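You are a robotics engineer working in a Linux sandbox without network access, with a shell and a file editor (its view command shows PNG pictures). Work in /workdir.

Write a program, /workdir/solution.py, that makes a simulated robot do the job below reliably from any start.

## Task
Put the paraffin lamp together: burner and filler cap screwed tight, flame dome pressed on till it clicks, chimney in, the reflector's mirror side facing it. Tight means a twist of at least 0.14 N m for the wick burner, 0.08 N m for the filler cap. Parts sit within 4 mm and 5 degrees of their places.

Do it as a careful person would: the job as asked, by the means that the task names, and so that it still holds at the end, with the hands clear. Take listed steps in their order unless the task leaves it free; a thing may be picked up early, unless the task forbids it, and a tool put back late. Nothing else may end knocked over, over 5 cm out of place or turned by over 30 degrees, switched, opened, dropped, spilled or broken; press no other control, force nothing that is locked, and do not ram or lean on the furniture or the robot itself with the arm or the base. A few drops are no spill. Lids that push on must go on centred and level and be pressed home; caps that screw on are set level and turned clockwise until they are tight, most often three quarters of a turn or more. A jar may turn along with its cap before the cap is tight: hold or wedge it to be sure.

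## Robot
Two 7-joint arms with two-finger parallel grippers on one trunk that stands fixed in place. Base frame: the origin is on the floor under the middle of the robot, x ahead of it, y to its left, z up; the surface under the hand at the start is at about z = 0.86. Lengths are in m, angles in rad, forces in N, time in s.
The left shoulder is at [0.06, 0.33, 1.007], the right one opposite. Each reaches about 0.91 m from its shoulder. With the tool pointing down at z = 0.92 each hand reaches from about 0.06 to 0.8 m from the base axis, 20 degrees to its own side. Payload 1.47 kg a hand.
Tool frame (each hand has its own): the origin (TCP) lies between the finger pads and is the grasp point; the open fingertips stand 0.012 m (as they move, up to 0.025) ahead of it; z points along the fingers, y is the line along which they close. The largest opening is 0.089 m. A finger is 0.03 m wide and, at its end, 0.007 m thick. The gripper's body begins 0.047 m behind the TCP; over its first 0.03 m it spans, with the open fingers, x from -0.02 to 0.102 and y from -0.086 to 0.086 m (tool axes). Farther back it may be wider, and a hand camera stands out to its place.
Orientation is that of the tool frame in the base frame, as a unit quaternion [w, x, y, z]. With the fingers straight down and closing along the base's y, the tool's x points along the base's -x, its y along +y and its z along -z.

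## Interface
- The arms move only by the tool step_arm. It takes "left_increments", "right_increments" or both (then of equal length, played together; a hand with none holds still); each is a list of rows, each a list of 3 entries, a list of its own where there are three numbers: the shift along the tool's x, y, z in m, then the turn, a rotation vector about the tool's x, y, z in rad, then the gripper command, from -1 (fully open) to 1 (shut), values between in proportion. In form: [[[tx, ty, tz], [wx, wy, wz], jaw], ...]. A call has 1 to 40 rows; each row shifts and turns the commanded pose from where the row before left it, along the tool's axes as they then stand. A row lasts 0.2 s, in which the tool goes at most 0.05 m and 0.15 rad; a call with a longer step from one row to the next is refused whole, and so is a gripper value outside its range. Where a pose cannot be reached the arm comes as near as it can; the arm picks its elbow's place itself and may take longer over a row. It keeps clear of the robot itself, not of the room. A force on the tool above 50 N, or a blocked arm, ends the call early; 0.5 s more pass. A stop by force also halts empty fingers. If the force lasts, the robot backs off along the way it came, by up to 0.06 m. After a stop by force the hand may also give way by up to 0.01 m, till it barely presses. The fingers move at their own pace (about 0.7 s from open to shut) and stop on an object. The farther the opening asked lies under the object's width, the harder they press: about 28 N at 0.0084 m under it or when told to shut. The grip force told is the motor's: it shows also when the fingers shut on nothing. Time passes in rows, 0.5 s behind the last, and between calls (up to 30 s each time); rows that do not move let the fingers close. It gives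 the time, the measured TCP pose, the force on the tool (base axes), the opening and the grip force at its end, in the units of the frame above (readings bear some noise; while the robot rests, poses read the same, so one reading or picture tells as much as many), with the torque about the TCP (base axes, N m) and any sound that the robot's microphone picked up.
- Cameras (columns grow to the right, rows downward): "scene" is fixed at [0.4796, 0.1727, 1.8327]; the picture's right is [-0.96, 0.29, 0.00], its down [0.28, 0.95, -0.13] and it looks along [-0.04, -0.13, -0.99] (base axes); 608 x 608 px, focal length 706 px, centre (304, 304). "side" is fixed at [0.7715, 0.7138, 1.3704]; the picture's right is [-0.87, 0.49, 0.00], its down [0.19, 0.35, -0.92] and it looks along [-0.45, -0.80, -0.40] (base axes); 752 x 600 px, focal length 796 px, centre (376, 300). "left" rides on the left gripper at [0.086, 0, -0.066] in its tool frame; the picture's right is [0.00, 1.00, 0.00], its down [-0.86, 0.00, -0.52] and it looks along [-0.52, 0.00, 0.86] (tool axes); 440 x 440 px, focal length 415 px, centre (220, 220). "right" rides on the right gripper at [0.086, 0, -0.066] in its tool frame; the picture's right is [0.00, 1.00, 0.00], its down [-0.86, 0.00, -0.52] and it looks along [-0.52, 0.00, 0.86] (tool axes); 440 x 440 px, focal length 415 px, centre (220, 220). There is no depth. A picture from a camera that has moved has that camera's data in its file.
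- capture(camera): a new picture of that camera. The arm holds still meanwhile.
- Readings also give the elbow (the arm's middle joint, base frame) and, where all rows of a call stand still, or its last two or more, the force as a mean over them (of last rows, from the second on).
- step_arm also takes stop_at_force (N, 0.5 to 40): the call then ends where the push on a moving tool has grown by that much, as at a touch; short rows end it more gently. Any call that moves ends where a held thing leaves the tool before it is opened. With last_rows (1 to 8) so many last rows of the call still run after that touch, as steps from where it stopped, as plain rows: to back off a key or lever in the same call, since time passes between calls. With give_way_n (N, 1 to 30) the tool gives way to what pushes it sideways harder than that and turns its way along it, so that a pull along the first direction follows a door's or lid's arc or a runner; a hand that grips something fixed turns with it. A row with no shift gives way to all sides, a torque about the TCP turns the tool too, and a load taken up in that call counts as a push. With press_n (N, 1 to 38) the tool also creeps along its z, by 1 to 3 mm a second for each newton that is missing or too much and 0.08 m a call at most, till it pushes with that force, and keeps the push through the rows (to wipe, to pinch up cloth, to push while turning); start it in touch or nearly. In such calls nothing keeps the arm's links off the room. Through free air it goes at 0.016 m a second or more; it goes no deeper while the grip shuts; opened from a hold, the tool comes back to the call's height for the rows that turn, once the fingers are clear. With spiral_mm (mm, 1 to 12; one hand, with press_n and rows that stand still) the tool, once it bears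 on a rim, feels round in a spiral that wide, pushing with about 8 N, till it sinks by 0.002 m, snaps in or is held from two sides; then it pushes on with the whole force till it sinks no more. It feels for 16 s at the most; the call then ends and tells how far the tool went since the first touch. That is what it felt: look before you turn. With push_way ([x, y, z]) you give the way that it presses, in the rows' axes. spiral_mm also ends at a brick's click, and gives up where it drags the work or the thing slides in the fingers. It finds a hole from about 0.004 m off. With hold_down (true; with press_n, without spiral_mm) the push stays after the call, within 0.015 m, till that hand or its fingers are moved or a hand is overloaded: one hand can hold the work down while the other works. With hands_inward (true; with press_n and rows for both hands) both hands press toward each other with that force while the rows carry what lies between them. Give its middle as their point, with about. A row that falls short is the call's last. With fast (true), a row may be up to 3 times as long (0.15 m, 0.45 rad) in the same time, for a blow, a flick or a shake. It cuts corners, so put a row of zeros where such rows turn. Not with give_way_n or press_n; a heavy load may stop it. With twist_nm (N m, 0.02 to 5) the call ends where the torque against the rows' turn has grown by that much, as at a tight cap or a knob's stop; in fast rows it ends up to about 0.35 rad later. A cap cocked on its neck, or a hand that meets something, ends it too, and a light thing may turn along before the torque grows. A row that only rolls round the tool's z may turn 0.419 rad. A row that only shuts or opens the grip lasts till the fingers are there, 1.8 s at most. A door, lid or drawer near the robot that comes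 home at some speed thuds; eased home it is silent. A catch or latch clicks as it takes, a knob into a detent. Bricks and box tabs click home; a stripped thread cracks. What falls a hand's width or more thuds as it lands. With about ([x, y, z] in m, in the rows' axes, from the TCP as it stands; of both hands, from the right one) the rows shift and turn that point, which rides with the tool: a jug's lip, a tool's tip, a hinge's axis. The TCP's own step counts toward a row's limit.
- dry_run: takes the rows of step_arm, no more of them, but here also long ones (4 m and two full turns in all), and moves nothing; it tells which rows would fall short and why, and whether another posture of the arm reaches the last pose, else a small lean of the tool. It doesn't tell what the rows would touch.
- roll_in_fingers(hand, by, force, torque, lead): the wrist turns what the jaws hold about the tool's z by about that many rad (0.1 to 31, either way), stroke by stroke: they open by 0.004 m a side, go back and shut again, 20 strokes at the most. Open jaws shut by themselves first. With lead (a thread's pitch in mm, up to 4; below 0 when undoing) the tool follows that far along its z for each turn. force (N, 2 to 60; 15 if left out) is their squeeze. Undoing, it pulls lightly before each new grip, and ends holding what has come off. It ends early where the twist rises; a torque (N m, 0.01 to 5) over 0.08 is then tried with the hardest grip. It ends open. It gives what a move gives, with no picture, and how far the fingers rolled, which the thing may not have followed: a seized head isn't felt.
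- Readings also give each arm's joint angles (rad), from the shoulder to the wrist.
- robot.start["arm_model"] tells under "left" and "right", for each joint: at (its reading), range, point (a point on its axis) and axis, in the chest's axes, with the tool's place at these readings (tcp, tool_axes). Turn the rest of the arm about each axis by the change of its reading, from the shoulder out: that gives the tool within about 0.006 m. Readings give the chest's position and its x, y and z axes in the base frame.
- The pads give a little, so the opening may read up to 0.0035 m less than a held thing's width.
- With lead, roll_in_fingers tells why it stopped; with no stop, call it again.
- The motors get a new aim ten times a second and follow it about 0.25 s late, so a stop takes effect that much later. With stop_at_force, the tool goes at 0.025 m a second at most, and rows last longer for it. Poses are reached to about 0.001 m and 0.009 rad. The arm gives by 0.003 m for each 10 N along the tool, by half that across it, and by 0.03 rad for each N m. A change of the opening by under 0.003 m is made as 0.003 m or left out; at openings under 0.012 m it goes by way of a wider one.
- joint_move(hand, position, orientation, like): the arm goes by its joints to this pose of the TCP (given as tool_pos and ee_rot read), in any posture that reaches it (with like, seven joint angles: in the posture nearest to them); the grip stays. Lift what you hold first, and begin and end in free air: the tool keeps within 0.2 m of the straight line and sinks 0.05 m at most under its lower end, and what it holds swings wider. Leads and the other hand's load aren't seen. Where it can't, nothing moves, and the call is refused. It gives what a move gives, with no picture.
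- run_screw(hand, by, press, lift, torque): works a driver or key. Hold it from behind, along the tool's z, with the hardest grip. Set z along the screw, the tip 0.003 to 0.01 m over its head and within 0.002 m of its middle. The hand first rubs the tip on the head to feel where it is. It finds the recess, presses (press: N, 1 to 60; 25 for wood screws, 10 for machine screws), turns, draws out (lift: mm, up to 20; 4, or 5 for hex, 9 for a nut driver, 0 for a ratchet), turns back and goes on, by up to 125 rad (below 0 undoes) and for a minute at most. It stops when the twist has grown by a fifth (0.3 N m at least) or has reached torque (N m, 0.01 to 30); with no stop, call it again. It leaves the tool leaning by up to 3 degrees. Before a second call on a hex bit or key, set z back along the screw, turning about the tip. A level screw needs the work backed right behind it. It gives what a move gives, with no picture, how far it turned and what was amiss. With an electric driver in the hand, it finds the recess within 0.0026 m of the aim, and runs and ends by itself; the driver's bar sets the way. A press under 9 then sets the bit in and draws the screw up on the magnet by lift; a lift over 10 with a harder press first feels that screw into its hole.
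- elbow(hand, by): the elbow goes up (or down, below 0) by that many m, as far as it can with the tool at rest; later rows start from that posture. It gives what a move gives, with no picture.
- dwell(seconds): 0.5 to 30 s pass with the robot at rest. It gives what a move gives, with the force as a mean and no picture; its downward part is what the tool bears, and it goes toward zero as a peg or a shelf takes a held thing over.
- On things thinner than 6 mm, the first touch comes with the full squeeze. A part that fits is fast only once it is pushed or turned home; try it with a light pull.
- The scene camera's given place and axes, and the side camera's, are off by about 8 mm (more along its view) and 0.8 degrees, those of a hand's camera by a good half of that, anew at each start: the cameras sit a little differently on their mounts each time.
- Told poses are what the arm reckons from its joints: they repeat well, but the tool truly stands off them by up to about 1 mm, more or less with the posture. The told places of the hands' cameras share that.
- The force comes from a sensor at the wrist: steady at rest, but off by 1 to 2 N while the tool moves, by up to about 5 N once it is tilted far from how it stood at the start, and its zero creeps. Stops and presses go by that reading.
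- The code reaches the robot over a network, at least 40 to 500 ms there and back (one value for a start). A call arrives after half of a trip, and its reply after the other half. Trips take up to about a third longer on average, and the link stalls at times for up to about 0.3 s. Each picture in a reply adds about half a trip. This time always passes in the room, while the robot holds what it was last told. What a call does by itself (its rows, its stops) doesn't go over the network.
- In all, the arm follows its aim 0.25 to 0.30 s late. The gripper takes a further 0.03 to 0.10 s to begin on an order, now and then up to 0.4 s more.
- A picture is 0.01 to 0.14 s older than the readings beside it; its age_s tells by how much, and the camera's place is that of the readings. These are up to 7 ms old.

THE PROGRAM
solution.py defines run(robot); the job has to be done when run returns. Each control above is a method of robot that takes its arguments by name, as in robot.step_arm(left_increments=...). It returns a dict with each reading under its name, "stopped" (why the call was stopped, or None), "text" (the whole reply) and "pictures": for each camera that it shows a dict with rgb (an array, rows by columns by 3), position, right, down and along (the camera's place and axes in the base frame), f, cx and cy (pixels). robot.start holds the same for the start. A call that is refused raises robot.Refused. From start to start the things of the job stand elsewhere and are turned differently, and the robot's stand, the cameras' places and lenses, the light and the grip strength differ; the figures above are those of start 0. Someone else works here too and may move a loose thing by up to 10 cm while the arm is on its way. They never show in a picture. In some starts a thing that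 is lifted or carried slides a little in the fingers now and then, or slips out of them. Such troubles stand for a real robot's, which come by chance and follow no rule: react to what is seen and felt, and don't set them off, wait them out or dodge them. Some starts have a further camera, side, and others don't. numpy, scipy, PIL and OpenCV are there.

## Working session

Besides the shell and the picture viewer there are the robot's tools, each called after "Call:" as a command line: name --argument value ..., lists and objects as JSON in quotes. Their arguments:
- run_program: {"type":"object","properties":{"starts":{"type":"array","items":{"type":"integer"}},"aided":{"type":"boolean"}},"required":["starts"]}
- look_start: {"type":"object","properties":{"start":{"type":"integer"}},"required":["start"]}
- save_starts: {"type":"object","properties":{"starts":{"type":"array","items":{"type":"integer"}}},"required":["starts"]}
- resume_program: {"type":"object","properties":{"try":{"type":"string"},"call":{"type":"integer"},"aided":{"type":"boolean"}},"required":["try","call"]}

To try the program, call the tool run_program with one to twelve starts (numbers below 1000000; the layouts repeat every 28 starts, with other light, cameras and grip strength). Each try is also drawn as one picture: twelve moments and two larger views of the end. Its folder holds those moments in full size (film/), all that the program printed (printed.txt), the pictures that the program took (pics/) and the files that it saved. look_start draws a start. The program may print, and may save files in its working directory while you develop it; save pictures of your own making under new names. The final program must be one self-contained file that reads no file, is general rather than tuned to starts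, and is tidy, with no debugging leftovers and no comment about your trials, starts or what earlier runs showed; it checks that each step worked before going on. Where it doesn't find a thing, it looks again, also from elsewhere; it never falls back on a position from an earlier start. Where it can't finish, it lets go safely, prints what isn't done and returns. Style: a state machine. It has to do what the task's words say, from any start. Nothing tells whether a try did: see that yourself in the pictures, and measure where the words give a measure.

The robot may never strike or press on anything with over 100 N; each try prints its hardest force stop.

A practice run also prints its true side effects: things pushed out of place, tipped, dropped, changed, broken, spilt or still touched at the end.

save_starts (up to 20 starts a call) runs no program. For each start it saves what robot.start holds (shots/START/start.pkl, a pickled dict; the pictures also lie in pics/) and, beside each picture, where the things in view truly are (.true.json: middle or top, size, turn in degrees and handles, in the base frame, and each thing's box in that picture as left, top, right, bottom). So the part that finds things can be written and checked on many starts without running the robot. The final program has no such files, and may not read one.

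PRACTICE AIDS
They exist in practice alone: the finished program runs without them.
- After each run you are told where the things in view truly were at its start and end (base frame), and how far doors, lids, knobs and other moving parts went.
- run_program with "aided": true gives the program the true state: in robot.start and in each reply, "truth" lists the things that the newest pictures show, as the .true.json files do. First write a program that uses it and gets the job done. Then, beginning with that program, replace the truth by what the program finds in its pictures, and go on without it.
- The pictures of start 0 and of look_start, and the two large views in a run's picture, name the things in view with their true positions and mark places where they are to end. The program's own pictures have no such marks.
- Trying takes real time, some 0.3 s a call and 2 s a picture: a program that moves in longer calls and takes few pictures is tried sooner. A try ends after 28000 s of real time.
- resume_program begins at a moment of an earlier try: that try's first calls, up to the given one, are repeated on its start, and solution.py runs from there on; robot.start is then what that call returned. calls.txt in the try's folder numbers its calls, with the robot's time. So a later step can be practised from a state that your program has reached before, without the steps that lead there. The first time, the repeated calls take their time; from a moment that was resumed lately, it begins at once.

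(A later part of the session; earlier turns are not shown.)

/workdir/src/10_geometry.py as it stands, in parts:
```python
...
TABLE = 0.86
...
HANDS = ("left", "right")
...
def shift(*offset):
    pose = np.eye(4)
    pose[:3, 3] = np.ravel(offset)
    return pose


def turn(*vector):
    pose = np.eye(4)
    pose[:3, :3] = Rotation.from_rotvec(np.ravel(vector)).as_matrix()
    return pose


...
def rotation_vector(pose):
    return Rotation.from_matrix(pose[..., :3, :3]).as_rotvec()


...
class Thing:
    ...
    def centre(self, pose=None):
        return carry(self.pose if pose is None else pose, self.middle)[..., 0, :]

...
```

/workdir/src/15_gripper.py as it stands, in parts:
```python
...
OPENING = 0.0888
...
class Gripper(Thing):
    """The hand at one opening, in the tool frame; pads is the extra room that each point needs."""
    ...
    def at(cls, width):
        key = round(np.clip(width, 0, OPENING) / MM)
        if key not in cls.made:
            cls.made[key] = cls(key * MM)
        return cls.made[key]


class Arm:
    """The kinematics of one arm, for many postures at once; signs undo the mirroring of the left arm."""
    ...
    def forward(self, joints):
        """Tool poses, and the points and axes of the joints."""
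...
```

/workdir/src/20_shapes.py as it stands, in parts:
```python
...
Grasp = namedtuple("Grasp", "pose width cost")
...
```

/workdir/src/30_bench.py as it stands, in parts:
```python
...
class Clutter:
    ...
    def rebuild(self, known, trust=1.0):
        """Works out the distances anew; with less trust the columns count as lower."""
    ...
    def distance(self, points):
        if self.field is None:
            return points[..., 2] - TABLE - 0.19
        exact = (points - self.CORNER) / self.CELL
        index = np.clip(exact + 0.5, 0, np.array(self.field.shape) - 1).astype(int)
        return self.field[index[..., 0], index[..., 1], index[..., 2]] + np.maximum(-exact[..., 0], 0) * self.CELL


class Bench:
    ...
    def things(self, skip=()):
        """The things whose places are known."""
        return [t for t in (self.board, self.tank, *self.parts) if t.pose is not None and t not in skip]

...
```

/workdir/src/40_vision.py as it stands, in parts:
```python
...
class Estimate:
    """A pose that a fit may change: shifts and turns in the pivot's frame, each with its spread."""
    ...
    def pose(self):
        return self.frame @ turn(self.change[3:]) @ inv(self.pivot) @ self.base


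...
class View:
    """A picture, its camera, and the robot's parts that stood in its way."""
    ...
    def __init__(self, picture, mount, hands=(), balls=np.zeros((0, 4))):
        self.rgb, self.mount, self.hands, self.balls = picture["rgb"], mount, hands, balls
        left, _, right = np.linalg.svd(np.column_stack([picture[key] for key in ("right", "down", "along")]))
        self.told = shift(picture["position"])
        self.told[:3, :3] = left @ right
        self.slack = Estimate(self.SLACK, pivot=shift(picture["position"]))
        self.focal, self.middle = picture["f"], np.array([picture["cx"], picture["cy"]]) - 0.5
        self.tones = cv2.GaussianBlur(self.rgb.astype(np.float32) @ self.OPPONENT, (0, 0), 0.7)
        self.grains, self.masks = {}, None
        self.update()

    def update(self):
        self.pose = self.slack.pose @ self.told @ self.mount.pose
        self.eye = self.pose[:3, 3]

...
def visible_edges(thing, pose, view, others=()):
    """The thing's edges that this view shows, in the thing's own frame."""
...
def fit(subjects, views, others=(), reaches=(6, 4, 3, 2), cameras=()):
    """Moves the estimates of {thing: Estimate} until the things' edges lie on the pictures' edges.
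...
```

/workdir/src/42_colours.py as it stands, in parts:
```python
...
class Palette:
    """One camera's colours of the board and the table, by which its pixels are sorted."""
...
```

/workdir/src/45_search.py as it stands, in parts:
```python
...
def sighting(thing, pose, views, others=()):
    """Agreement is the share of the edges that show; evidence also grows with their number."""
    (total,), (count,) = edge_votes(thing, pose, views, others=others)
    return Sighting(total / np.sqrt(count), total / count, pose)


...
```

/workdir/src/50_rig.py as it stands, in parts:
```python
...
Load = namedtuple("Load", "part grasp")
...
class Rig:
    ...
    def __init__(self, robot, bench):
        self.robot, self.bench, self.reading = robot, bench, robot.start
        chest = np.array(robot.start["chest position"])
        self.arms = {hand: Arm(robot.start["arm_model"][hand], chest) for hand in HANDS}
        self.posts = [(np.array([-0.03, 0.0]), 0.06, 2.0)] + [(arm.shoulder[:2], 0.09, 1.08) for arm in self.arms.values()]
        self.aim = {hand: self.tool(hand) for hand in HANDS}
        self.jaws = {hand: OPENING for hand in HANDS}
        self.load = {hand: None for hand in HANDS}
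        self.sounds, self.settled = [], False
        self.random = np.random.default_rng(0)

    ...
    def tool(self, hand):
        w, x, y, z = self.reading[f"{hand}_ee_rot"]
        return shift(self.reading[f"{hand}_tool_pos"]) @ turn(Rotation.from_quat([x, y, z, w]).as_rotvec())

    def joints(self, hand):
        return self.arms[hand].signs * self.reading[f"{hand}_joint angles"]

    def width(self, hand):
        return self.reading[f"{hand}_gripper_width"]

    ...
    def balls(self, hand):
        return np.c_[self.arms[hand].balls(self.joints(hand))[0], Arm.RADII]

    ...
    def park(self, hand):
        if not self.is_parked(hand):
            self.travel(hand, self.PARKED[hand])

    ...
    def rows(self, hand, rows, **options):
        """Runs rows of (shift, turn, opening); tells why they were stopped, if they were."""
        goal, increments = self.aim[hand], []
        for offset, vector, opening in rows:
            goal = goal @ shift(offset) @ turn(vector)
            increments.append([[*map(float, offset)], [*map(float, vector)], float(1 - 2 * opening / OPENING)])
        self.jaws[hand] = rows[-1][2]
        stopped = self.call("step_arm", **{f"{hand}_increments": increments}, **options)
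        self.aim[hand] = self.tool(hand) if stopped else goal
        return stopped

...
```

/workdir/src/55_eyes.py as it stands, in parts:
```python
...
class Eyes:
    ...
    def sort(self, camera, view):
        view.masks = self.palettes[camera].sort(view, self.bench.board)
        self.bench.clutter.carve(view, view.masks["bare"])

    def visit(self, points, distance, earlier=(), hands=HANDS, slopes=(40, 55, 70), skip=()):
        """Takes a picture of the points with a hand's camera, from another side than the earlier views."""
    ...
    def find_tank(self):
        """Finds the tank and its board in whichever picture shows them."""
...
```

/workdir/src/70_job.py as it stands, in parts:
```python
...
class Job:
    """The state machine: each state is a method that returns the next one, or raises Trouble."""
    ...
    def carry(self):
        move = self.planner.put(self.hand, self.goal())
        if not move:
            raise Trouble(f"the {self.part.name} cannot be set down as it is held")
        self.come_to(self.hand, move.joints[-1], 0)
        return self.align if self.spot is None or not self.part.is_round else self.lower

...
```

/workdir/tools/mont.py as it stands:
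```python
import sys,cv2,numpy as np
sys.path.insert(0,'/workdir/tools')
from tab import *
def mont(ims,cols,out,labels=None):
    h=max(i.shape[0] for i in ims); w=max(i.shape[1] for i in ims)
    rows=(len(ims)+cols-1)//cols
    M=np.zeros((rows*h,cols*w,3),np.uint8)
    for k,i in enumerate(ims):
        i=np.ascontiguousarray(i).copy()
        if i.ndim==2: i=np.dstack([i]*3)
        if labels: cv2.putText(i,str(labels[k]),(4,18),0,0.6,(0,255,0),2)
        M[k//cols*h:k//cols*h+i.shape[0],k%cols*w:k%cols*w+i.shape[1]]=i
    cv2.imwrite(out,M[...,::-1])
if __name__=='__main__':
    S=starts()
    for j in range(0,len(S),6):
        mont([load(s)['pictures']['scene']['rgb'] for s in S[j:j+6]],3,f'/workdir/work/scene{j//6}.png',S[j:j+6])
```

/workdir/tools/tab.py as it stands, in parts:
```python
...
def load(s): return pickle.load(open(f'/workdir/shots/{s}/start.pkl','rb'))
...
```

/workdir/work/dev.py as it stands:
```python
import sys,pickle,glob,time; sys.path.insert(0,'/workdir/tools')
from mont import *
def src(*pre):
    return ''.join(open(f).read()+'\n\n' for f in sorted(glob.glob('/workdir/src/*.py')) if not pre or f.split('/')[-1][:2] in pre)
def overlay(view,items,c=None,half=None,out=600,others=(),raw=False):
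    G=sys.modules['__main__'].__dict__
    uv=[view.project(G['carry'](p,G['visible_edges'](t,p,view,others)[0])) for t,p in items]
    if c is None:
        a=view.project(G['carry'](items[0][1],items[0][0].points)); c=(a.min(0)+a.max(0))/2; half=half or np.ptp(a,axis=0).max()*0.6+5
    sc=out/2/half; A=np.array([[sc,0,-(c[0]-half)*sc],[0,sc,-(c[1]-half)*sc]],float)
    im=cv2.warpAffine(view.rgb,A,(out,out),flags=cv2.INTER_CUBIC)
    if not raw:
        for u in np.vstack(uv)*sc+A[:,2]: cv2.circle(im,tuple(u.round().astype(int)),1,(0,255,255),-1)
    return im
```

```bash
    s=open(f).read(); assert s.count(a)==1,(f,a,s.count(a)); open(f,'w').write(s.replace(a,b))
sub('/workdir/src/70_job.py','goal @ inv(rig.load[hand].grasp.pose) if False else goal @','goal @')
f='/workdir/src/50_rig.py'
sub(f,'stride=0.012, guard=None):','stride=0.012, guard=None, swivel=0.06):')
sub(f,'@ goal)) / 0.06)','@ goal)) / swivel)')
E
cat > work/devwrap.py <<'E'


# ======================= development wrapper =======================
import pickle as _pk, time as _tm, traceback as _tb, os as _os
np.set_printoptions(precision=4, suppress=True, linewidth=200)
_D = dict(truth={}, n=0, job=None, log=[], t0=_tm.time())
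_NAMES = {'chimney': 'lamp chimney', 'reflector': 'lamp reflector', 'tank': 'lamp tank', 'board': 'lamp board'}
def _say(*a): print('%6.1f' % _D['job'].rig.reading['time_s'], *a, flush=True)
def _err(thing, pose=None):
    pose = thing.pose if pose is None else pose
    if pose is None: return 'none'
    t = _D['truth'].get(_NAMES.get(thing.name, thing.name)); c = thing.centre(pose)
    s = 'at %s tilt %.1f' % (c.round(4), np.degrees(np.arccos(np.clip(pose[2, 2], -1, 1))))
    return s + (' | err %s true tilt %s' % (((c - t['centre']) * 1000).round(1), t.get('tilt')) if t else '')
class _Robot:
    def __init__(s, r): s.r = r; s.start = r.start; s.Refused = r.Refused
    def __getattr__(s, k):
        f = getattr(s.r, k)
        def g(**a):
            try: o = f(**a)
            except s.r.Refused as e: _say('   REFUSED', k, str(e)[:200]); raise
            _D['n'] += 1
            if k == 'capture':
                for t in o.get('truth') or []: _D['truth'][t['name']] = t
            if o.get('stopped') or o.get('heard'): print('%6.1f' % o['time_s'], '   #%d' % _D['n'], k, 'stop:', str(o.get('stopped'))[-70:], 'heard:', o.get('heard'), flush=True)
            if k != 'capture': _D['log'].append((_D['n'], k, a, {x: y for x, y in o.items() if x not in ('pictures', 'truth', 'text')}))
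            else: _D['pic'] = o
            return o
        return g
def _wrap(cls, name, after):
    f = getattr(cls, name)
    def g(self, *a, **k):
        r = f(self, *a, **k)
        try: after(self, r, *a, **k)
        except Exception: _tb.print_exc()
        return r
    g.__name__ = name; setattr(cls, name, g)
def _world():
    j = _D['job']; b = j.bench
    return dict(things={t.name: dict(pose=t.pose, held=t.held, mounted=getattr(t, 'mounted', 0), fastened=getattr(t, 'fastened', 0), done=getattr(t, 'done', 0)) for t in (b.board, b.tank, *b.parts)},
                mounts={c: m.change.copy() for c, m in j.eyes.mounts.items()}, palettes={c: (p.board, p.table) for c, p in j.eyes.palettes.items()},
                reading={x: y for x, y in j.rig.reading.items() if x not in ('pictures', 'truth', 'text')}, truth=dict(_D['truth']),
                load={h: l and (l.part.name, tuple(l.grasp)) for h, l in j.rig.load.items()})
def _looked(self, view, camera):
    view.n = _D['n']; _os.makedirs('views', exist_ok=True)
    _pk.dump(dict(n=view.n, camera=camera, state=_D.get('state'), pic=_D['pic']['pictures'][camera], **_world()), open('views/%04d.pkl' % view.n, 'wb'))
_wrap(Eyes, 'look', _looked)
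_wrap(Eyes, 'calibrate', lambda s, r: (_say('  tank', _err(s.bench.tank), 'yaw %.2f' % np.degrees(rotation_vector(s.bench.tank.pose)[2])), [_say('  mount', c, (m.change * 1000).round(1)) for c, m in s.mounts.items()]))
_wrap(Eyes, 'shows', lambda s, r, p, pose, views: _say('  shows', p.name, r, [(v.n, round(float(sighting(p, pose, [v], s.bench.things([p])).agreement), 2)) for v in views], _err(p, pose)))
_wrap(Eyes, 'inspect', lambda s, r, p, pose: r or _say('  rejected', p.name, '#%d' % _D['n'], _err(p, pose)))
_wrap(Eyes, 'confirm', lambda s, r, p, h: _say('  confirm', '#%d' % _D['n'], None if r is None else (r * 1000).round(1), _err(p)))
_wrap(Eyes, 'measure', lambda s, r, p, g, views, host: _say('  measure', r, [(v.n, round(float(sighting(p, p.pose, [v], s.bench.things()).agreement), 2)) for v in views], 'misfit', (np.array(p.misfit(p.pose, host.pose @ (STAND if host is s.bench.board else p.seat))) * [1000, 1000, 57.3]).round(1), _err(p), '| tank', _err(s.bench.tank).split('|')[-1]))
_wrap(Eyes, 'is_still_there', lambda s, r, p, v: r or _say('  gone', p.name, v.n))
_wrap(Planner, 'plan', lambda s, r, p, *a, **k: _say('  plan', r and (r.hand, round(float(r.cost), 1), 'tool tilt %.0f' % np.degrees(np.arccos(-r.pick.path[2][2, 2])), 'lean %.0f' % np.degrees(np.arccos(-r.grasp.pose[2, 2])), round(r.grasp.width, 4), None if r.spot is None else r.spot[:3, 3].round(2))))
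_wrap(Planner, 'stroke', lambda s, r, *a: _say('  stroke', r and (r.hand, round(float(r.span), 2))))
_wrap(Job, 'tighten', lambda s, r, *a: _say('  twist %.3f' % r, s.rig.force(s.hand)))
_wrap(Rig, 'hold', lambda s, r, h, p, w: _say('  hold', h, s.width(h), 'part in tool', (inv(s.load[h].grasp.pose)[:3, 3] * 1000).round(1), inv(s.load[h].grasp.pose)[:3, 2].round(3)))
def _state(name):
    f = getattr(Job, name)
    def g(self):
        _D['state'] = name; _say(name.upper(), self.part and self.part.name, '#%d' % _D['n'], '(%.0f s real)' % (_tm.time() - _D['t0']))
        if name in ('choose', 'report'): _pk.dump(dict(empty=np.packbits(self.bench.clutter.empty), **_world()), open('state%04d.pkl' % _D['n'], 'wb'))
        if name == 'release': _say('  height %.1f' % (1000 * (self.part.pose[2, 3] - self.goal()[2, 3])), self.rig.force(self.hand))
        if name in _STOP and (_STOP[name] is None or self.part.name == _STOP[name]): return None
        return f(self)
    g.__name__ = name; setattr(Job, name, g)
for _n in _STATES: _state(_n)
def run(robot):
    _D['job'] = job = Job(_Robot(robot))
    try: job.run()
    except Exception: print(_tb.format_exc())
    _pk.dump(_D['log'], open('calls.pkl', 'wb'))
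E
cat > build.py <<'E'
import sys,glob,re
parts=[open(f).read().strip('\n') for f in sorted(glob.glob('/workdir/src/*.py'))]
code='\n\n\n'.join(parts)+'\n'
if len(sys.argv)>1:
    job=code[code.index('    # States'):]
    states=[n for n in re.findall(r'    def (\w+)\(self\):',job) if n not in('goal',)]
    code+=f'\n_STOP = {sys.argv[1]}\n_STATES = {states}\n'+open('/workdir/work/devwrap.py').read()
open('/workdir/solution.py','w').write(code); compile(code,'s','exec'); print(code.count('\n'),'lines')
E
python build.py "{'choose':None}"; python -m pyflakes solution.py 2>&1 | head
```

```text
1844 lines
python3.13: No module named pyflakes
```

Call:
run_program --starts '[6]' --aided true

```text
start 6: the program ran to its end; ended at 0 s after 0 calls; force stops 0; side effects: none; picture: runs/011_start6/film.png
truly, at the start (base frame, m): lamp chimney middle [0.457, 0.149, 0.954], turned 77.0 degrees; lamp reflector middle [0.645, 0.13, 0.95], turned -90.0 degrees; filler cap middle [0.484, -0.18, 0.881], turned 25.0 degrees; wick burner middle [0.508, -0.27, 0.886], turned -69.0 degrees; flame dome middle [0.663, -0.16, 0.887], turned 58.0 degrees; lamp tank middle [0.547, -0.025, 0.913], turned -90.0 degrees; lamp board middle [0.572, -0.025, 0.88], turned -90.0 degrees
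truly, at the end (base frame, m): lamp chimney middle [0.457, 0.149, 0.954], turned 77.0 degrees; lamp reflector middle [0.645, 0.13, 0.95], turned -90.0 degrees; filler cap middle [0.484, -0.18, 0.881], turned 25.0 degrees; wick burner middle [0.508, -0.27, 0.886], turned -69.0 degrees; flame dome middle [0.663, -0.16, 0.887], turned 58.0 degrees; lamp tank middle [0.547, -0.025, 0.913], turned -90.0 degrees; lamp board middle [0.572, -0.025, 0.88], turned -90.0 degrees
   0.0 CALIBRATE None #0 (1 s real)
Setback: no clear way for the left arm.
   0.0 RECOVER None #0 (1 s real)
   0.0 CALIBRATE None #0 (1 s real)
Setback: no clear way for the left arm.
   0.0 RECOVER None #0 (1 s real)
   0.0 CALIBRATE None #0 (1 s real)
Setback: no clear way for the left arm.
   0.0 RECOVER None #0 (1 s real)
   0.0 FINISH None #0 (1 s real)
Setback: no clear way for the left arm.
   0.0 RECOVER None #0 (1 s real)
   0.0 FINISH None #0 (1 s real)
Setback: no clear way for the left arm.
   0.0 RECOVER None #0 (1 s real)
   0.0 FINISH None #0 (1 s real)
Setback: no clear way for the left arm.
   0.0 RECOVER None #0 (1 s real)
   0.0 FINISH None #0 (1 s real)
Setback: no clear way for the left arm.
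   0.0 RECOVER None #0 (1 s real)
   0.0 FINISH None #0 (1 s real)
Setback: no clear way for the left arm.
   0.0 RECOVER None #0 (1 s real)
   0.0 FINISH None #0 (1 s real)
Setback: no clear way for the left arm.
   0.0 RECOVER None #0 (1 s real)
   0.0 FINISH None #0 (1 s real)
Setback: no clear way for the left arm.
   0.0 RECOVER None #0 (1 s real)
   0.0 FINISH None #0 (1 s real)
Setback: no clear way for the left arm.
   0.0 REPORT None #0 (1 s real)
Not done: wick burner, filler cap, flame dome, chimney, reflector.
```

```bash
cd /workdir && python - <<'E'
def sub(f,a,b):
    s=open(f).read(); assert s.count(a)==1,(f,a,s.count(a)); open(f,'w').write(s.replace(a,b))
sub('src/30_bench.py','return points[..., 2] - TABLE - 0.19','return np.maximum(points[..., 2] - TABLE - 0.19, 0.3 - points[..., 0])')
E
cd work; cat > fake.py <<'E'
from dev import *
exec(src())
np.set_printoptions(precision=3,suppress=True,linewidth=200)
class Fake:
    class Refused(Exception): pass
    def __init__(s,st):
        s.start=load(st); s.r=dict(s.start); s.arms={h:Arm(s.start['arm_model'][h],np.array(s.start['chest position'])) for h in HANDS}; s.n=0
    def put(s,h,q):
        a=s.arms[h]; T=a.forward(q)[0][0]; s.r=dict(s.r); s.r[h+'_joint angles']=(q*a.signs).tolist(); s.r[h+'_tool_pos']=T[:3,3].tolist(); s.r[h+'_ee_rot']=np.roll(Rotation.from_matrix(T[:3,:3]).as_quat(),1).tolist(); return s.r
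    def joint_move(s,hand,position,orientation,like):
        s.n+=1; return s.put(hand,s.arms[hand].signs*like)
    def dwell(s,seconds): return s.r
    def step_arm(s,**k):
        for h in HANDS:
            if h+'_increments' in k: s.r[h+'_gripper_width']=(1-k[h+'_increments'][-1][2])/2*OPENING
        return s.r
    def capture(s,camera):
        p=dict(s.start['pictures'][camera])
        if camera in HANDS:
            T=lambda r:shift(r[camera+'_tool_pos'])@turn(Rotation.from_quat(np.roll(r[camera+'_ee_rot'],-1)).as_rotvec())
            M=T(s.r)@inv(T(s.start)); p['position']=carry(M,np.array(p['position']))[0]
            for k in('right','down','along'): p[k]=M[:3,:3]@p[k]
        return dict(pictures={camera:p})
if __name__=='__main__':
  for st in (6,0,18):
    f=Fake(st); j=Job(f); t0=time.time(); j.park(); print('parked',f.n,time.time()-t0)
    j.eyes.find_tank(); b=j.bench; print(b.tank.pose[:3,3],b.board.pose[:3,3],time.time()-t0)
    for h in HANDS:
        V=[]
        for k in range(4):
            t0=time.time(); n=f.n; V.append(j.eyes.visit(carry(b.tank.pose,b.tank.points),.32,V,[h],(45,60,80),[b.tank])); v=V[-1]
            print(h,f.n-n,v.pose[:3,2],v.pose[:3,1],norm(v.eye-b.tank.centre()).round(2),j.rig.joints(h),round(time.time()-t0,1))
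E
OMP_NUM_THREADS=1 python fake.py
```

```text
parked 3 0.04740500450134277
[ 0.556 -0.001  0.872] [0.581 0.    0.872] 1.4659111499786377
left 2 [-0.    -0.174 -0.985] [-0.     0.985 -0.174] 0.32 [-0.069  0.084 -0.11   1.683 -0.725  1.305  1.565] 0.2
left 2 [ 0.653  0.271 -0.707] [0.653 0.271 0.707] 0.32 [-0.907  0.161  0.046  1.476  0.225  1.431  1.864] 0.3
left 2 [ 0.    -0.707 -0.707] [ 0.    -0.707  0.707] 0.32 [-0.272  0.15  -0.046  1.49  -0.226  1.428 -1.865] 0.2
left 1 [-0.16   0.066 -0.985] [-0.91   0.377  0.174] 0.32 [-0.639  0.064  0.018  1.598  0.09   1.122 -0.253] 0.2
right 4 [-0.     0.174 -0.985] [ 0.    -0.985 -0.174] 0.32 [ 0.072  0.076  0.109  1.692  0.727  1.303 -1.567] 0.3
right 2 [ 0.653 -0.271 -0.707] [ 0.653 -0.271  0.707] 0.32 [ 0.906  0.146 -0.046  1.5   -0.225  1.422 -1.864] 0.3
right 2 [-0.     0.707 -0.707] [-0.     0.707  0.707] 0.32 [0.265 0.154 0.046 1.489 0.225 1.427 1.856] 0.2
right 1 [-0.16  -0.066 -0.985] [-0.91  -0.377  0.174] 0.32 [ 0.64   0.069 -0.018  1.594 -0.09   1.119  0.253] 0.2
parked 4 0.04319167137145996
[0.5   0.064 0.872] [0.525 0.063 0.873] 1.6028404235839844
left 2 [-0.16  -0.066 -0.985] [-0.383  0.924  0.   ] 0.32 [-0.106 -0.112 -0.063  1.832 -0.575  1.293  1.088] 0.3
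left 1 [ 0.653  0.271 -0.707] [0.653 0.271 0.707] 0.32 [-0.893 -0.139  0.027  1.823  0.237  1.387  1.85 ] 0.3
left 2 [-0.    -0.707 -0.707] [-0.    -0.707  0.707] 0.32 [-0.179 -0.097 -0.033  1.773 -0.242  1.419 -1.749] 0.3
left 1 [-0.354  0.354 -0.866] [-0.612  0.612  0.5  ] 0.32 [-0.564  0.398 -0.001  1.048 -0.003  1.675  0.223] 0.2
right 4 [-0.     0.174 -0.985] [-0.    -0.985 -0.174] 0.32 [ 0.26  -0.056  0.086  1.857  0.742  1.171 -1.464] 0.3
right 2 [ 0.707  0.    -0.707] [0.707 0.    0.707] 0.32 [ 1.006 -0.009 -0.037  1.698 -0.205  1.319 -2.134] 0.3
right 2 [-0.271  0.653 -0.707] [-0.271  0.653  0.707] 0.32 [0.393 0.313 0.049 1.262 0.226 1.556 1.617] 0.3
right 2 [ 0.5   -0.5   -0.707] [ 0.5   -0.5    0.707] 0.32 [ 1.055  0.566 -0.052  0.867 -0.211  1.76  -1.379] 0.3
parked 3 0.034570932388305664
[0.555 0.083 0.872] [0.58  0.083 0.872] 1.3719391822814941
left 2 [-0.    -0.174 -0.985] [ 0.     0.985 -0.174] 0.32 [ 0.1    0.061 -0.098  1.692 -0.721  1.435  1.694] 0.3
left 2 [ 0.653  0.271 -0.707] [0.653 0.271 0.707] 0.32 [-0.787 -0.057  0.038  1.741  0.226  1.361  1.965] 0.3
left 2 [-0.271 -0.653 -0.707] [-0.271 -0.653  0.707] 0.32 [-0.117  0.353 -0.047  1.187 -0.219  1.656 -1.351] 0.3
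left 1 [-0.191  0.462 -0.866] [-0.331  0.8    0.5  ] 0.32 [-0.52   0.583 -0.003  0.756 -0.011  1.787  0.654] 0.2
right 4 [-0.     0.174 -0.985] [-0.    -0.985 -0.174] 0.32 [ 0.231  0.143  0.126  1.629  0.709  1.184 -1.431] 0.3
right 2 [ 0.707 -0.    -0.707] [0.707 0.    0.707] 0.32 [ 0.938  0.159 -0.039  1.499 -0.187  1.335 -2.211] 0.3
right 2 [ 0.     0.707 -0.707] [0.    0.707 0.707] 0.32 [0.415 0.271 0.045 1.341 0.207 1.424 2.011] 0.2
right 1 [-0.    -0.174 -0.985] [-1. -0.  0.] 0.32 [ 1.073  0.391 -0.116  1.212 -0.503  1.372  0.98 ] 0.2
```

```bash
cd /workdir && python build.py "{'fasten':'filler cap'}"
```

```text
1844 lines
```

Call:
run_program --starts '[6]' --aided true

```text
start 6: the program ran to its end; ended at 546 s after 259 calls; force stops 0; side effects: lamp filler is still touched; picture: runs/012_start6/film.png
truly, at the start (base frame, m): lamp chimney middle [0.457, 0.149, 0.954], turned 77.0 degrees; lamp reflector middle [0.645, 0.13, 0.95], turned -90.0 degrees; filler cap middle [0.484, -0.18, 0.881], turned 25.0 degrees; wick burner middle [0.508, -0.27, 0.886], turned -69.0 degrees; flame dome middle [0.663, -0.16, 0.887], turned 58.0 degrees; lamp tank middle [0.547, -0.025, 0.913], turned -90.0 degrees; lamp board middle [0.572, -0.025, 0.88], turned -90.0 degrees
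truly, at the end (base frame, m): lamp chimney middle [0.457, 0.149, 0.954], turned 77.0 degrees; lamp reflector middle [0.645, 0.13, 0.95], turned -90.0 degrees; filler cap middle [0.547, -0.087, 0.984], turned 9.0 degrees; wick burner middle [0.548, -0.027, 0.954], turned 5.0 degrees; flame dome middle [0.663, -0.16, 0.887], turned 58.0 degrees; lamp tank middle [0.548, -0.025, 0.913], turned -90.0 degrees; lamp board middle [0.572, -0.025, 0.88], turned -90.0 degrees; soda bottle middle [0.81, -0.2, 0.96], turned -90.0 degrees; pecan middle [0.825, -0.075, 0.87], turned -10.0 degrees; pecan middle [0.825, -0.13, 0.87], turned -10.0 degrees; pecan middle [0.87, -0.075, 0.87], turned -10.0 degrees; pecan middle [0.87, -0.13, 0.87], turned -10.0 degrees; nut cracker middle [0.87, 0.01, 0.897], turned -90.0 degrees; mug middle [0.686, -0.447, 0.906], turned -70.0 degrees; nut cracker lever middle [0.924, 0.01, 1.066], turned to -75.0 degrees (shut -75.0, open 4.0); wiping cloth middle [0.543, -0.483, 0.863], its own corners [[0.465, -0.399, 0.866], [0.46, -0.556, 0.863], [0.617, -0.564, 0.865], [0.622, -0.406, 0.863]], 100% lying open
truly, parts that move: pressing cup slides from 0 (shut) to 82 (open) mm: -0 at the start, -0 to -0 on the way, -0 at the end; nut cracker lever turns from -75 (shut) to 4 (open) degrees: -75 at the start, -75 to -75 on the way, -75 at the end
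tep_arm stop: ommanded pose now lies on the row's line, as far along as the tool got heard: None
 472.4 ALIGN filler cap #221 (660 s real)
 494.3   measure True [(226, 0.3), (231, 0.08), (232, 0.63)] misfit [ 0.1 50.6  1.4] at [ 0.5459 -0.0806  0.9867] tilt 1.4 | err [-1.1  0.4 -1.3] true tilt 0 | tank  err [-1.8  2.1 -0.2] true tilt 0
 494.3   hold right 0.0265 part in tool [ 0.2 -1.2 32.8] [ 0.071 -0.003 -0.997]
 494.3 LOWER filler cap #232 (701 s real)
 501.5    #234 step_arm stop: ommanded pose now lies on the row's line, as far along as the tool got heard: None
 503.1 ALIGN filler cap #235 (715 s real)
 522.6   measure True [(240, 0.51), (246, 0.59), (247, 0.45)] misfit [ 4.9 54.   4. ] at [ 0.5452 -0.0764  0.99  ] tilt 4.0 | err [-1.8  4.6  2. ] true tilt 0 | tank  err [-1.8  2.  -0.3] true tilt 0
 522.6   hold right 0.0265 part in tool [ 4.9 -0.9 29.2] [ 0.032 -0.052 -0.998]
 522.6 LOWER filler cap #247 (750 s real)
 530.0    #249 step_arm stop: ommanded pose now lies on the row's line, as far along as the tool got heard: None
 531.6 ALIGN filler cap #250 (763 s real)
 544.9   measure True [(253, 0.16), (258, 0.03), (259, 0.73)] misfit [ 1.5 57.  33.8] at [ 0.5451 -0.0781  0.9909] tilt 33.8 | err [-1.9  8.9  6.9] true tilt 4 | tank  err [-2.5  1.4 -1. ] true tilt 0
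 544.9   hold right 0.0265 part in tool [ 4.4 -1.7 23.5] [ 0.577 -0.019 -0.816]
Setback: the filler cap does not go in.
 544.9 RECOVER filler cap #259 (788 s real)
Setback: there is no place to set the filler cap down.
 544.9 RECOVER filler cap #259 (788 s real)
Setback: there is no place to set the filler cap down.
 544.9 RECOVER filler cap #259 (788 s real)
Setback: there is no place to set the filler cap down.
 544.9 RECOVER filler cap #259 (788 s real)
Setback: there is no place to set the filler cap down.
 544.9 RECOVER filler cap #259 (788 s real)
Setback: there is no place to set the filler cap down.
 544.9 RECOVER filler cap #259 (788 s real)
Setback: there is no place to set the filler cap down.
 544.9 RECOVER filler cap #259 (788 s real)
Setback: there is no place to set the filler cap down.
 544.9 RECOVER filler cap #259 (788 s real)
Setback: there is no place to set the filler cap down.
 544.9 RECOVER filler cap #259 (788 s real)
Setback: there is no place to set the filler cap down.
 544.9 RECOVER filler cap #259 (788 s real)
Setback: there is no place to set the filler cap down.
 544.9 REPORT filler cap #259 (788 s real)
Not done: filler cap, flame dome, chimney, reflector.
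```

```bash
cd /workdir; cut -c1-230 runs/012_start6/printed.txt | head -100
```

```text
   0.0 CALIBRATE None #0 (1 s real)
  67.6   tank at [ 0.5483 -0.0234  0.9129] tilt 0.0 | err [ 1.3  1.6 -0.1] true tilt 0 yaw -0.22
  67.6   mount left [-0.3 -0.2  4.3 -0.5 -1.1  5.9]
  67.6   mount right [ 1.   0.3 -4.2  9.6 -3.4  0.4]
  67.6   mount scene [ 3.  -7.5  0.4 11.1 12.8  2.5]
  67.6 SURVEY None #39 (77 s real)
  96.8   shows chimney True [(47, 0.46), (50, 0.64)] at [0.4563 0.1477 0.955 ] tilt 0.3 | err [-0.7 -1.3  1. ] true tilt 0
 111.6   shows reflector True [(53, 0.7), (56, 0.62)] at [0.6429 0.1284 0.9516] tilt 0.8 | err [-2.1 -1.6  1.6] true tilt 2
 126.4   shows wick burner True [(59, 0.67), (62, 0.7)] at [ 0.5077 -0.2689  0.886 ] tilt 0.4 | err [-0.3  1.1  0. ] true tilt 0
 149.1   shows flame dome True [(65, 0.71), (73, 0.52)] at [ 0.6627 -0.1597  0.888 ] tilt 0.6 | err [-0.3  0.3  1. ] true tilt 0
 161.3   shows filler cap True [(76, 0.69), (79, 0.72)] at [ 0.4835 -0.1799  0.8797] tilt 0.9 | err [-0.5  0.1 -1.3] true tilt 0
 161.3 CHOOSE wick burner #79 (190 s real)
 161.3   plan ('right', 0.8, 'tool tilt 0', 'lean 0', 0.0576, None)
 161.3 PICK wick burner #79 (193 s real)
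 172.7   confirm #84 [ 2.6 -0.3  0.3] at [ 0.5077 -0.2689  0.886 ] tilt 0.4 | err [-0.3  1.1  0. ] true tilt 0
Setback: the fingers missed the wick burner.
 180.7 RECOVER wick burner #88 (211 s real)
 182.7 SURVEY wick burner #89 (213 s real)
 205.8   shows wick burner True [(98, 0.74), (102, 0.71)] at [ 0.4546 -0.3345  0.8864] tilt 0.3 | err [2.6 1.5 0.4] true tilt 0
 205.8 CHOOSE wick burner #102 (240 s real)
 205.8   plan ('left', 1.1, 'tool tilt 45', 'lean 45', 0.0576, None)
 205.8 PICK wick burner #102 (242 s real)
 225.8   confirm #111 [ 1.3 -0.5 -0.7] at [ 0.4546 -0.3345  0.8864] tilt 0.3 | err [2.6 1.5 0.4] true tilt 0
 232.6   hold left 0.0575 part in tool [-34.    0.   39.8] [ 0.707  0.    -0.707]
 234.2 CARRY wick burner #115 (271 s real)
 239.1 ALIGN wick burner #117 (279 s real)
 261.7   measure True [(121, 0.73), (124, 0.58), (125, 0.75)] misfit [ 0.8 53.4  0.6] at [ 0.5471 -0.0245  1.0065] tilt 0.6 | err [-0.9  2.5  0.5] true tilt 0 | tank  err [-0.2 -0.1 -0.8] true tilt 0
 261.7   hold left 0.0575 part in tool [-34.2  -0.1  37.4] [ 0.71   0.01  -0.704]
 261.7 LOWER wick burner #125 (331 s real)
 271.1    #127 step_arm stop: ommanded pose now lies on the row's line, as far along as the tool got heard: None
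 271.1 RELEASE wick burner #127 (344 s real)
 271.1   height 1.1 [-0.3  0.3 -0.9]
 275.0 FASTEN wick burner #130 (350 s real)
 275.0 SCREW wick burner #130 (350 s real)
 275.0   stroke ('right', 4.6)
 326.3    #143 step_arm stop: e grew by the amount asked; the commanded pose is now the measured one heard: None
 333.3   twist 0.590 [-1.3 -2.4  6.5]
 337.1 CHECK wick burner #152 (447 s real)
 349.1   measure True [(156, 0.62), (160, 0.6)] misfit [0.2 1.4 0.1] at [ 0.5476 -0.0243  0.954 ] tilt 0.1 | err [-0.4  2.7  0. ] true tilt 0 | tank  err [-0.5  0.7 -1.3] true tilt 0
 349.1 SURVEY wick burner #160 (462 s real)
 357.4 CHOOSE filler cap #165 (471 s real)
 357.4   plan ('right', 2.1, 'tool tilt 1', 'lean 0', 0.0266, None)
 357.4 PICK filler cap #165 (473 s real)
 369.0   confirm #171 [ 1.2 -0.2  0. ] at [ 0.4835 -0.1799  0.8797] tilt 0.9 | err [-0.5  0.1 -1.3] true tilt 0
 375.0   hold right 0.0267 part in tool [ 0.   0.  31.8] [-0. -0. -1.]
 377.3 CARRY filler cap #175 (493 s real)
 378.9 ALIGN filler cap #176 (496 s real)
 398.2   measure True [(181, 0.36), (187, -0.01), (188, 0.61)] misfit [ 0.5 48.3  2. ] at [ 0.5461 -0.0814  0.9843] tilt 2.0 | err [-0.9 -0.4 -1.7] true tilt 1 | tank  err [-1.6  1.8 -0.4] true tilt 0
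 398.2   hold right 0.0267 part in tool [ 0.3 -1.1 32.8] [ 0.033  0.007 -0.999]
 398.2 LOWER filler cap #188 (532 s real)
 405.5    #190 step_arm stop: ommanded pose now lies on the row's line, as far along as the tool got heard: None
 407.0 ALIGN filler cap #191 (545 s real)
 432.7   measure True [(196, 0.37), (202, 0.04), (203, 0.65)] misfit [ 1.  50.7  0.6] at [ 0.5459 -0.0799  0.987 ] tilt 0.6 | err [-1.1  0.1 -1. ] true tilt 1 | tank  err [-1.8  2.  -0. ] true tilt 0
 432.7   hold right 0.0265 part in tool [ 0.5 -1.  32.5] [ 0.042  0.006 -0.999]
 432.7 LOWER filler cap #203 (594 s real)
 439.8    #205 step_arm stop: ommanded pose now lies on the row's line, as far along as the tool got heard: None
 441.3 ALIGN filler cap #206 (606 s real)
 463.4   measure True [(211, 0.32), (217, 0.03), (218, 0.63)] misfit [ 0.9 50.4  0.6] at [ 0.5452 -0.0816  0.9866] tilt 0.6 | err [-1.8  0.4 -1.4] true tilt 1 | tank  err [-1.7  1.9 -0.1] true tilt 0
 463.4   hold right 0.0265 part in tool [ 0.1 -1.2 32.8] [ 0.048  0.001 -0.999]
 463.4 LOWER filler cap #218 (647 s real)
 470.9    #220 step_arm stop: ommanded pose now lies on the row's line, as far along as the tool got heard: None
 472.4 ALIGN filler cap #221 (660 s real)
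 494.3   measure True [(226, 0.3), (231, 0.08), (232, 0.63)] misfit [ 0.1 50.6  1.4] at [ 0.5459 -0.0806  0.9867] tilt 1.4 | err [-1.1  0.4 -1.3] true tilt 0 | tank  err [-1.8  2.1 -0.2] true tilt 0
 494.3   hold right 0.0265 part in tool [ 0.2 -1.2 32.8] [ 0.071 -0.003 -0.997]
 494.3 LOWER filler cap #232 (701 s real)
 501.5    #234 step_arm stop: ommanded pose now lies on the row's line, as far along as the tool got heard: None
 503.1 ALIGN filler cap #235 (715 s real)
 522.6   measure True [(240, 0.51), (246, 0.59), (247, 0.45)] misfit [ 4.9 54.   4. ] at [ 0.5452 -0.0764  0.99  ] tilt 4.0 | err [-1.8  4.6  2. ] true tilt 0 | tank  err [-1.8  2.  -0.3] true tilt 0
 522.6   hold right 0.0265 part in tool [ 4.9 -0.9 29.2] [ 0.032 -0.052 -0.998]
 522.6 LOWER filler cap #247 (750 s real)
 530.0    #249 step_arm stop: ommanded pose now lies on the row's line, as far along as the tool got heard: None
 531.6 ALIGN filler cap #250 (763 s real)
 544.9   measure True [(253, 0.16), (258, 0.03), (259, 0.73)] misfit [ 1.5 57.  33.8] at [ 0.5451 -0.0781  0.9909] tilt 33.8 | err [-1.9  8.9  6.9] true tilt 4 | tank  err [-2.5  1.4 -1. ] true tilt 0
 544.9   hold right 0.0265 part in tool [ 4.4 -1.7 23.5] [ 0.577 -0.019 -0.816]
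Setback: the filler cap does not go in.
 544.9 RECOVER filler cap #259 (788 s real)
Setback: there is no place to set the filler cap down.
 544.9 RECOVER filler cap #259 (788 s real)
Setback: there is no place to set the filler cap down.
 544.9 RECOVER filler cap #259 (788 s real)
Setback: there is no place to set the filler cap down.
 544.9 RECOVER filler cap #259 (788 s real)
Setback: there is no place to set the filler cap down.
 544.9 RECOVER filler cap #259 (788 s real)
Setback: there is no place to set the filler cap down.
 544.9 RECOVER filler cap #259 (788 s real)
Setback: there is no place to set the filler cap down.
 544.9 RECOVER filler cap #259 (788 s real)
Setback: there is no place to set the filler cap down.
 544.9 RECOVER filler cap #259 (788 s real)
Setback: there is no place to set the filler cap down.
 544.9 RECOVER filler cap #259 (788 s real)
Setback: there is no place to set the filler cap down.
 544.9 RECOVER filler cap #259 (788 s real)
Setback: there is no place to set the filler cap down.
 544.9 REPORT filler cap #259 (788 s real)
Not done: filler cap, flame dome, chimney, reflector.
```

```bash
cd /workdir/work; cat > rp.py <<'E'
from dev import *
exec(src())
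np.set_printoptions(precision=4,suppress=True,linewidth=200)
import glob
class R:
    class Refused(Exception): pass
def rundir(r): return glob.glob('/workdir/runs/%s*'%r)[0]
def restore(j,d):
    b=j.bench; j.rig.reading=d['reading']
    for t in (b.board,b.tank,*b.parts):
        for k,x in d['things'][t.name].items(): setattr(t,k,x)
    for c,m in d['mounts'].items(): j.eyes.mounts[c].change=m.copy()
    for c,(bo,ta) in d['palettes'].items():
        p=Palette.__new__(Palette); p.board,p.table=bo,ta; j.eyes.palettes[c]=p
    for h,l in d['load'].items(): j.rig.load[h]=l and Load([p for p in b.parts if p.name==l[0]][0],Grasp(*l[1]))
    for h in HANDS: j.rig.aim[h]=j.rig.tool(h)
    if 'empty' in d: b.clutter.empty=np.unpackbits(d['empty'])[:b.clutter.empty.size].reshape(b.clutter.empty.shape)>0; b.clutter.rebuild(b.things())
def job(r):
    rb=R(); s=int(rundir(r).split('start')[-1]); rb.start=load(s%28 if s%28!=3 else 31); return Job(rb)
def rec(r,n): return pickle.load(open(rundir(r)+'/views/%04d.pkl'%n,'rb'))
def view(j,r,n,sort=False):
    d=rec(r,n); restore(j,d); rig=j.rig
    v=View(d['pic'],j.eyes.mounts[d['camera']],[(Gripper.at(rig.width(h)),rig.tool(h)) for h in HANDS],np.vstack([rig.balls(h) for h in HANDS])); v.n=n; v.d=d; v.camera=d['camera']
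    if sort: v.masks=j.eyes.palettes[d['camera']].sort(v,j.bench.board)
    return v
def calls(r): return pickle.load(open(rundir(r)+'/calls.pkl','rb'))
if __name__=='__main__':
    r=sys.argv[1]; j=job(r); ims=[]; N=eval(sys.argv[2])
    for n in N:
        v=view(j,r,n); T=j.bench.things()
        ims.append(overlay(v,[(t,t.pose) for t in T],np.array(v.rgb.shape[:2])/2,v.rgb.shape[0]/2,out=int(sys.argv[4]) if len(sys.argv)>4 else 600,others=T,raw=len(sys.argv)>5))
    mont(ims,int(sys.argv[3]) if len(sys.argv)>3 else 3,'m.png',N)
E
python rp.py 012 "[181,187,188,240,246,247]" && python - <<'E'
from rp import *
for n,k,a,o in calls('012'):
    if n in (189,190,191,204,205,206,248,249): print(n,k,o['right_tool_pos'],o['right_wrist_force'],o['right_wrist_torque'],o['stopped'])
E
```

```text
189 step_arm [0.5473, -0.0826, 1.0052] [-0.1, 0.3, -0.1] [-0.03, -0.01, 0.0] None
190 step_arm [0.5474, -0.0835, 0.9692] [-0.4, -0.4, 0.0] [0.01, -0.04, 0.0] stopped in row 14 (right hand): the force on the tool changed by as much as was asked; the commanded pose now lies on the row's line, as far along as the tool got
191 step_arm [0.5467, -0.0819, 1.0109] [-0.3, 0.0, -0.5] [0.0, -0.04, -0.02] None
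204 step_arm [0.5473, -0.0818, 1.0053] [-0.2, 0.6, -0.4] [-0.07, -0.03, -0.01] None
205 step_arm [0.5473, -0.0811, 0.9714] [-0.4, 0.4, 0.1] [-0.07, -0.01, -0.01] stopped in row 13 (right hand): the force on the tool changed by as much as was asked; the commanded pose now lies on the row's line, as far along as the tool got
206 step_arm [0.5461, -0.083, 1.0109] [-0.2, 0.4, -0.3] [-0.06, -0.03, -0.02] None
248 step_arm [0.5484, -0.0866, 1.0016] [-0.1, 0.5, -0.1] [-0.04, -0.01, 0.01] None
249 step_arm [0.5482, -0.0851, 0.9697] [0.3, 1.1, -0.2] [-0.01, -0.05, 0.0] stopped in row 14 (right hand): the force on the tool changed by as much as was asked; the commanded pose now lies on the row's line, as far along as the tool got
```

View /workdir/work/m.png

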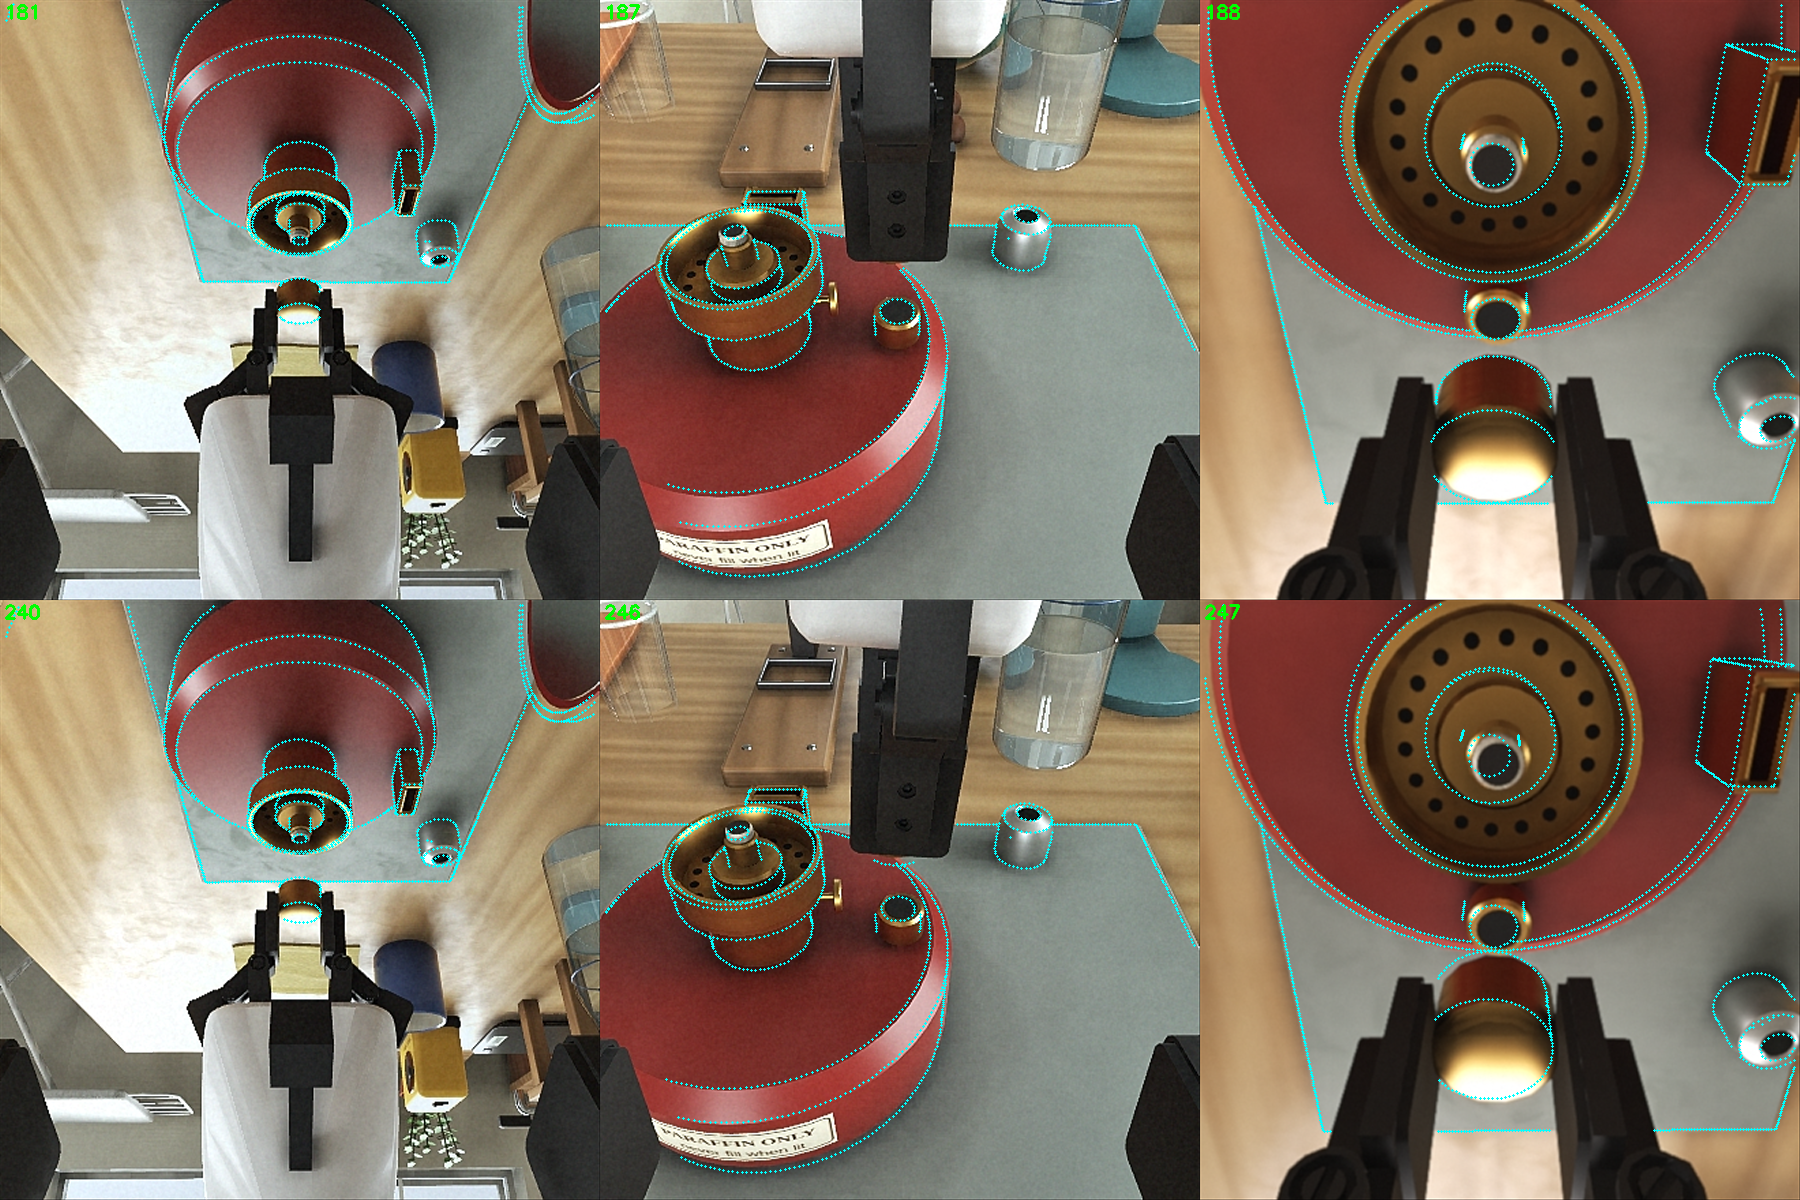

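```bash
cd /workdir/work; cat > t.py <<'E'
from rp import *
r='012'; j=job(r); b=j.bench
N=sorted(int(f[-8:-4]) for f in glob.glob(rundir(r)+'/views/*'))
V=[view(j,r,n) for n in N if n<126]
view(j,r,84); others=[b.board,b.tank,b.parts[3],b.parts[4]]
tp,bp=shift(.547,-.025,.872),shift(.572,-.025,.872); b.tank.pose,b.board.pose=tp,bp
good=[]
for v in V:
    if v.camera=='scene': continue
    v.update(); S=sighting(b.tank,tp,[v],others); n=len(visible_edges(b.tank,tp,v,others)[0])
    if n<150: continue
    v.slack.sigma[:]=[.005]*3+[.01]*3
    fit({b.tank:Estimate([0]*6,tp),b.board:Estimate([0]*6,bp)},[v],others,(8,6,4,3,2,2),['slack'])
    E=inv(v.told)@v.pose; d=carry(inv(v.pose),b.tank.centre())[0]; e=carry(inv(v.told@v.mount.pose),b.tank.centre())[0]-d
    print(v.n,v.camera,n,'%.2f %.2f'%(sighting(b.tank,tp,[v],others).agreement,sighting(b.board,bp,[v],others).agreement),(E[:3,3]*1000).round(1),(rotation_vector(E)*1000).round(1),'dist %.2f'%d[2],'err at tank',(e*1000).round(1))
    good.append(v)
pickle.dump([v.n for v in good],open('good.pkl','wb'))
E
OMP_NUM_THREADS=1 python t.py
```

```text
11 left 632 0.76 0.76 [-0.4 -2.6  7.5] [-9.1  0.   7.7] dist 0.32 err at tank [0.2 0.4 3.5]
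15 left 674 0.71 0.68 [-0.9  0.4  8.8] [-2.7  2.7  5.8] dist 0.30 err at tank [0.5 1.3 4.6]
19 left 585 0.69 0.71 [-0.1  0.9  8.1] [0.1 2.  6.2] dist 0.33 err at tank [1.2 0.9 3.8]
22 left 576 0.77 0.76 [ 1.6 -0.3  8. ] [-1.7 -5.4  8.6] dist 0.31 err at tank [0.6 0.3 3.8]
28 right 560 0.72 0.74 [ 0.2  0.8 -4.9] [11.2 -0.7  1.9] dist 0.32 err at tank [-0.  -0.1 -0.7]
32 right 608 0.65 0.65 [ 0.2 -0.4 -3.6] [ 5.5 -3.8  1.2] dist 0.32 err at tank [-1.   0.6  0.6]
36 right 656 0.69 0.65 [ 1.4 -0.  -4.9] [ 6.1 -5.9  0.4] dist 0.31 err at tank [-0.3  0.7 -0.6]
39 right 558 0.74 0.75 [ 3.4  0.9 -4.7] [10.9 -9.5  2.4] dist 0.33 err at tank [ 0.4  0.2 -0.5]
50 left 188 0.54 0.56 [-1.9  0.8  6.9] [-2.4  6.2  8.4] dist 0.30 err at tank [0.6 1.1 4.1]
56 left 395 0.67 0.78 [0.3 1.5 6.6] [5.1 0.  6.1] dist 0.35 err at tank [ 1.  -0.3  2.7]
79 right 241 0.59 0.72 [ 0.3 -0.1 -5.2] [ 7.3 -2.   2.4] dist 0.26 err at tank [-0.6  0.  -1.3]
121 right 545 0.67 0.64 [ 1.6  0.1 -4.7] [ 5.7 -6.4  1.7] dist 0.33 err at tank [-0.3  1.1 -0.1]
124 right 569 0.70 0.64 [ 0.7  0.5 -4.3] [10.4 -5.1  1.5] dist 0.36 err at tank [-0.9 -0.  -0. ]
125 left 368 0.53 0.73 [-0.7  2.2  8.6] [10.5  4.5  7. ] dist 0.21 err at tank [0.7 0.1 5.1]
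```

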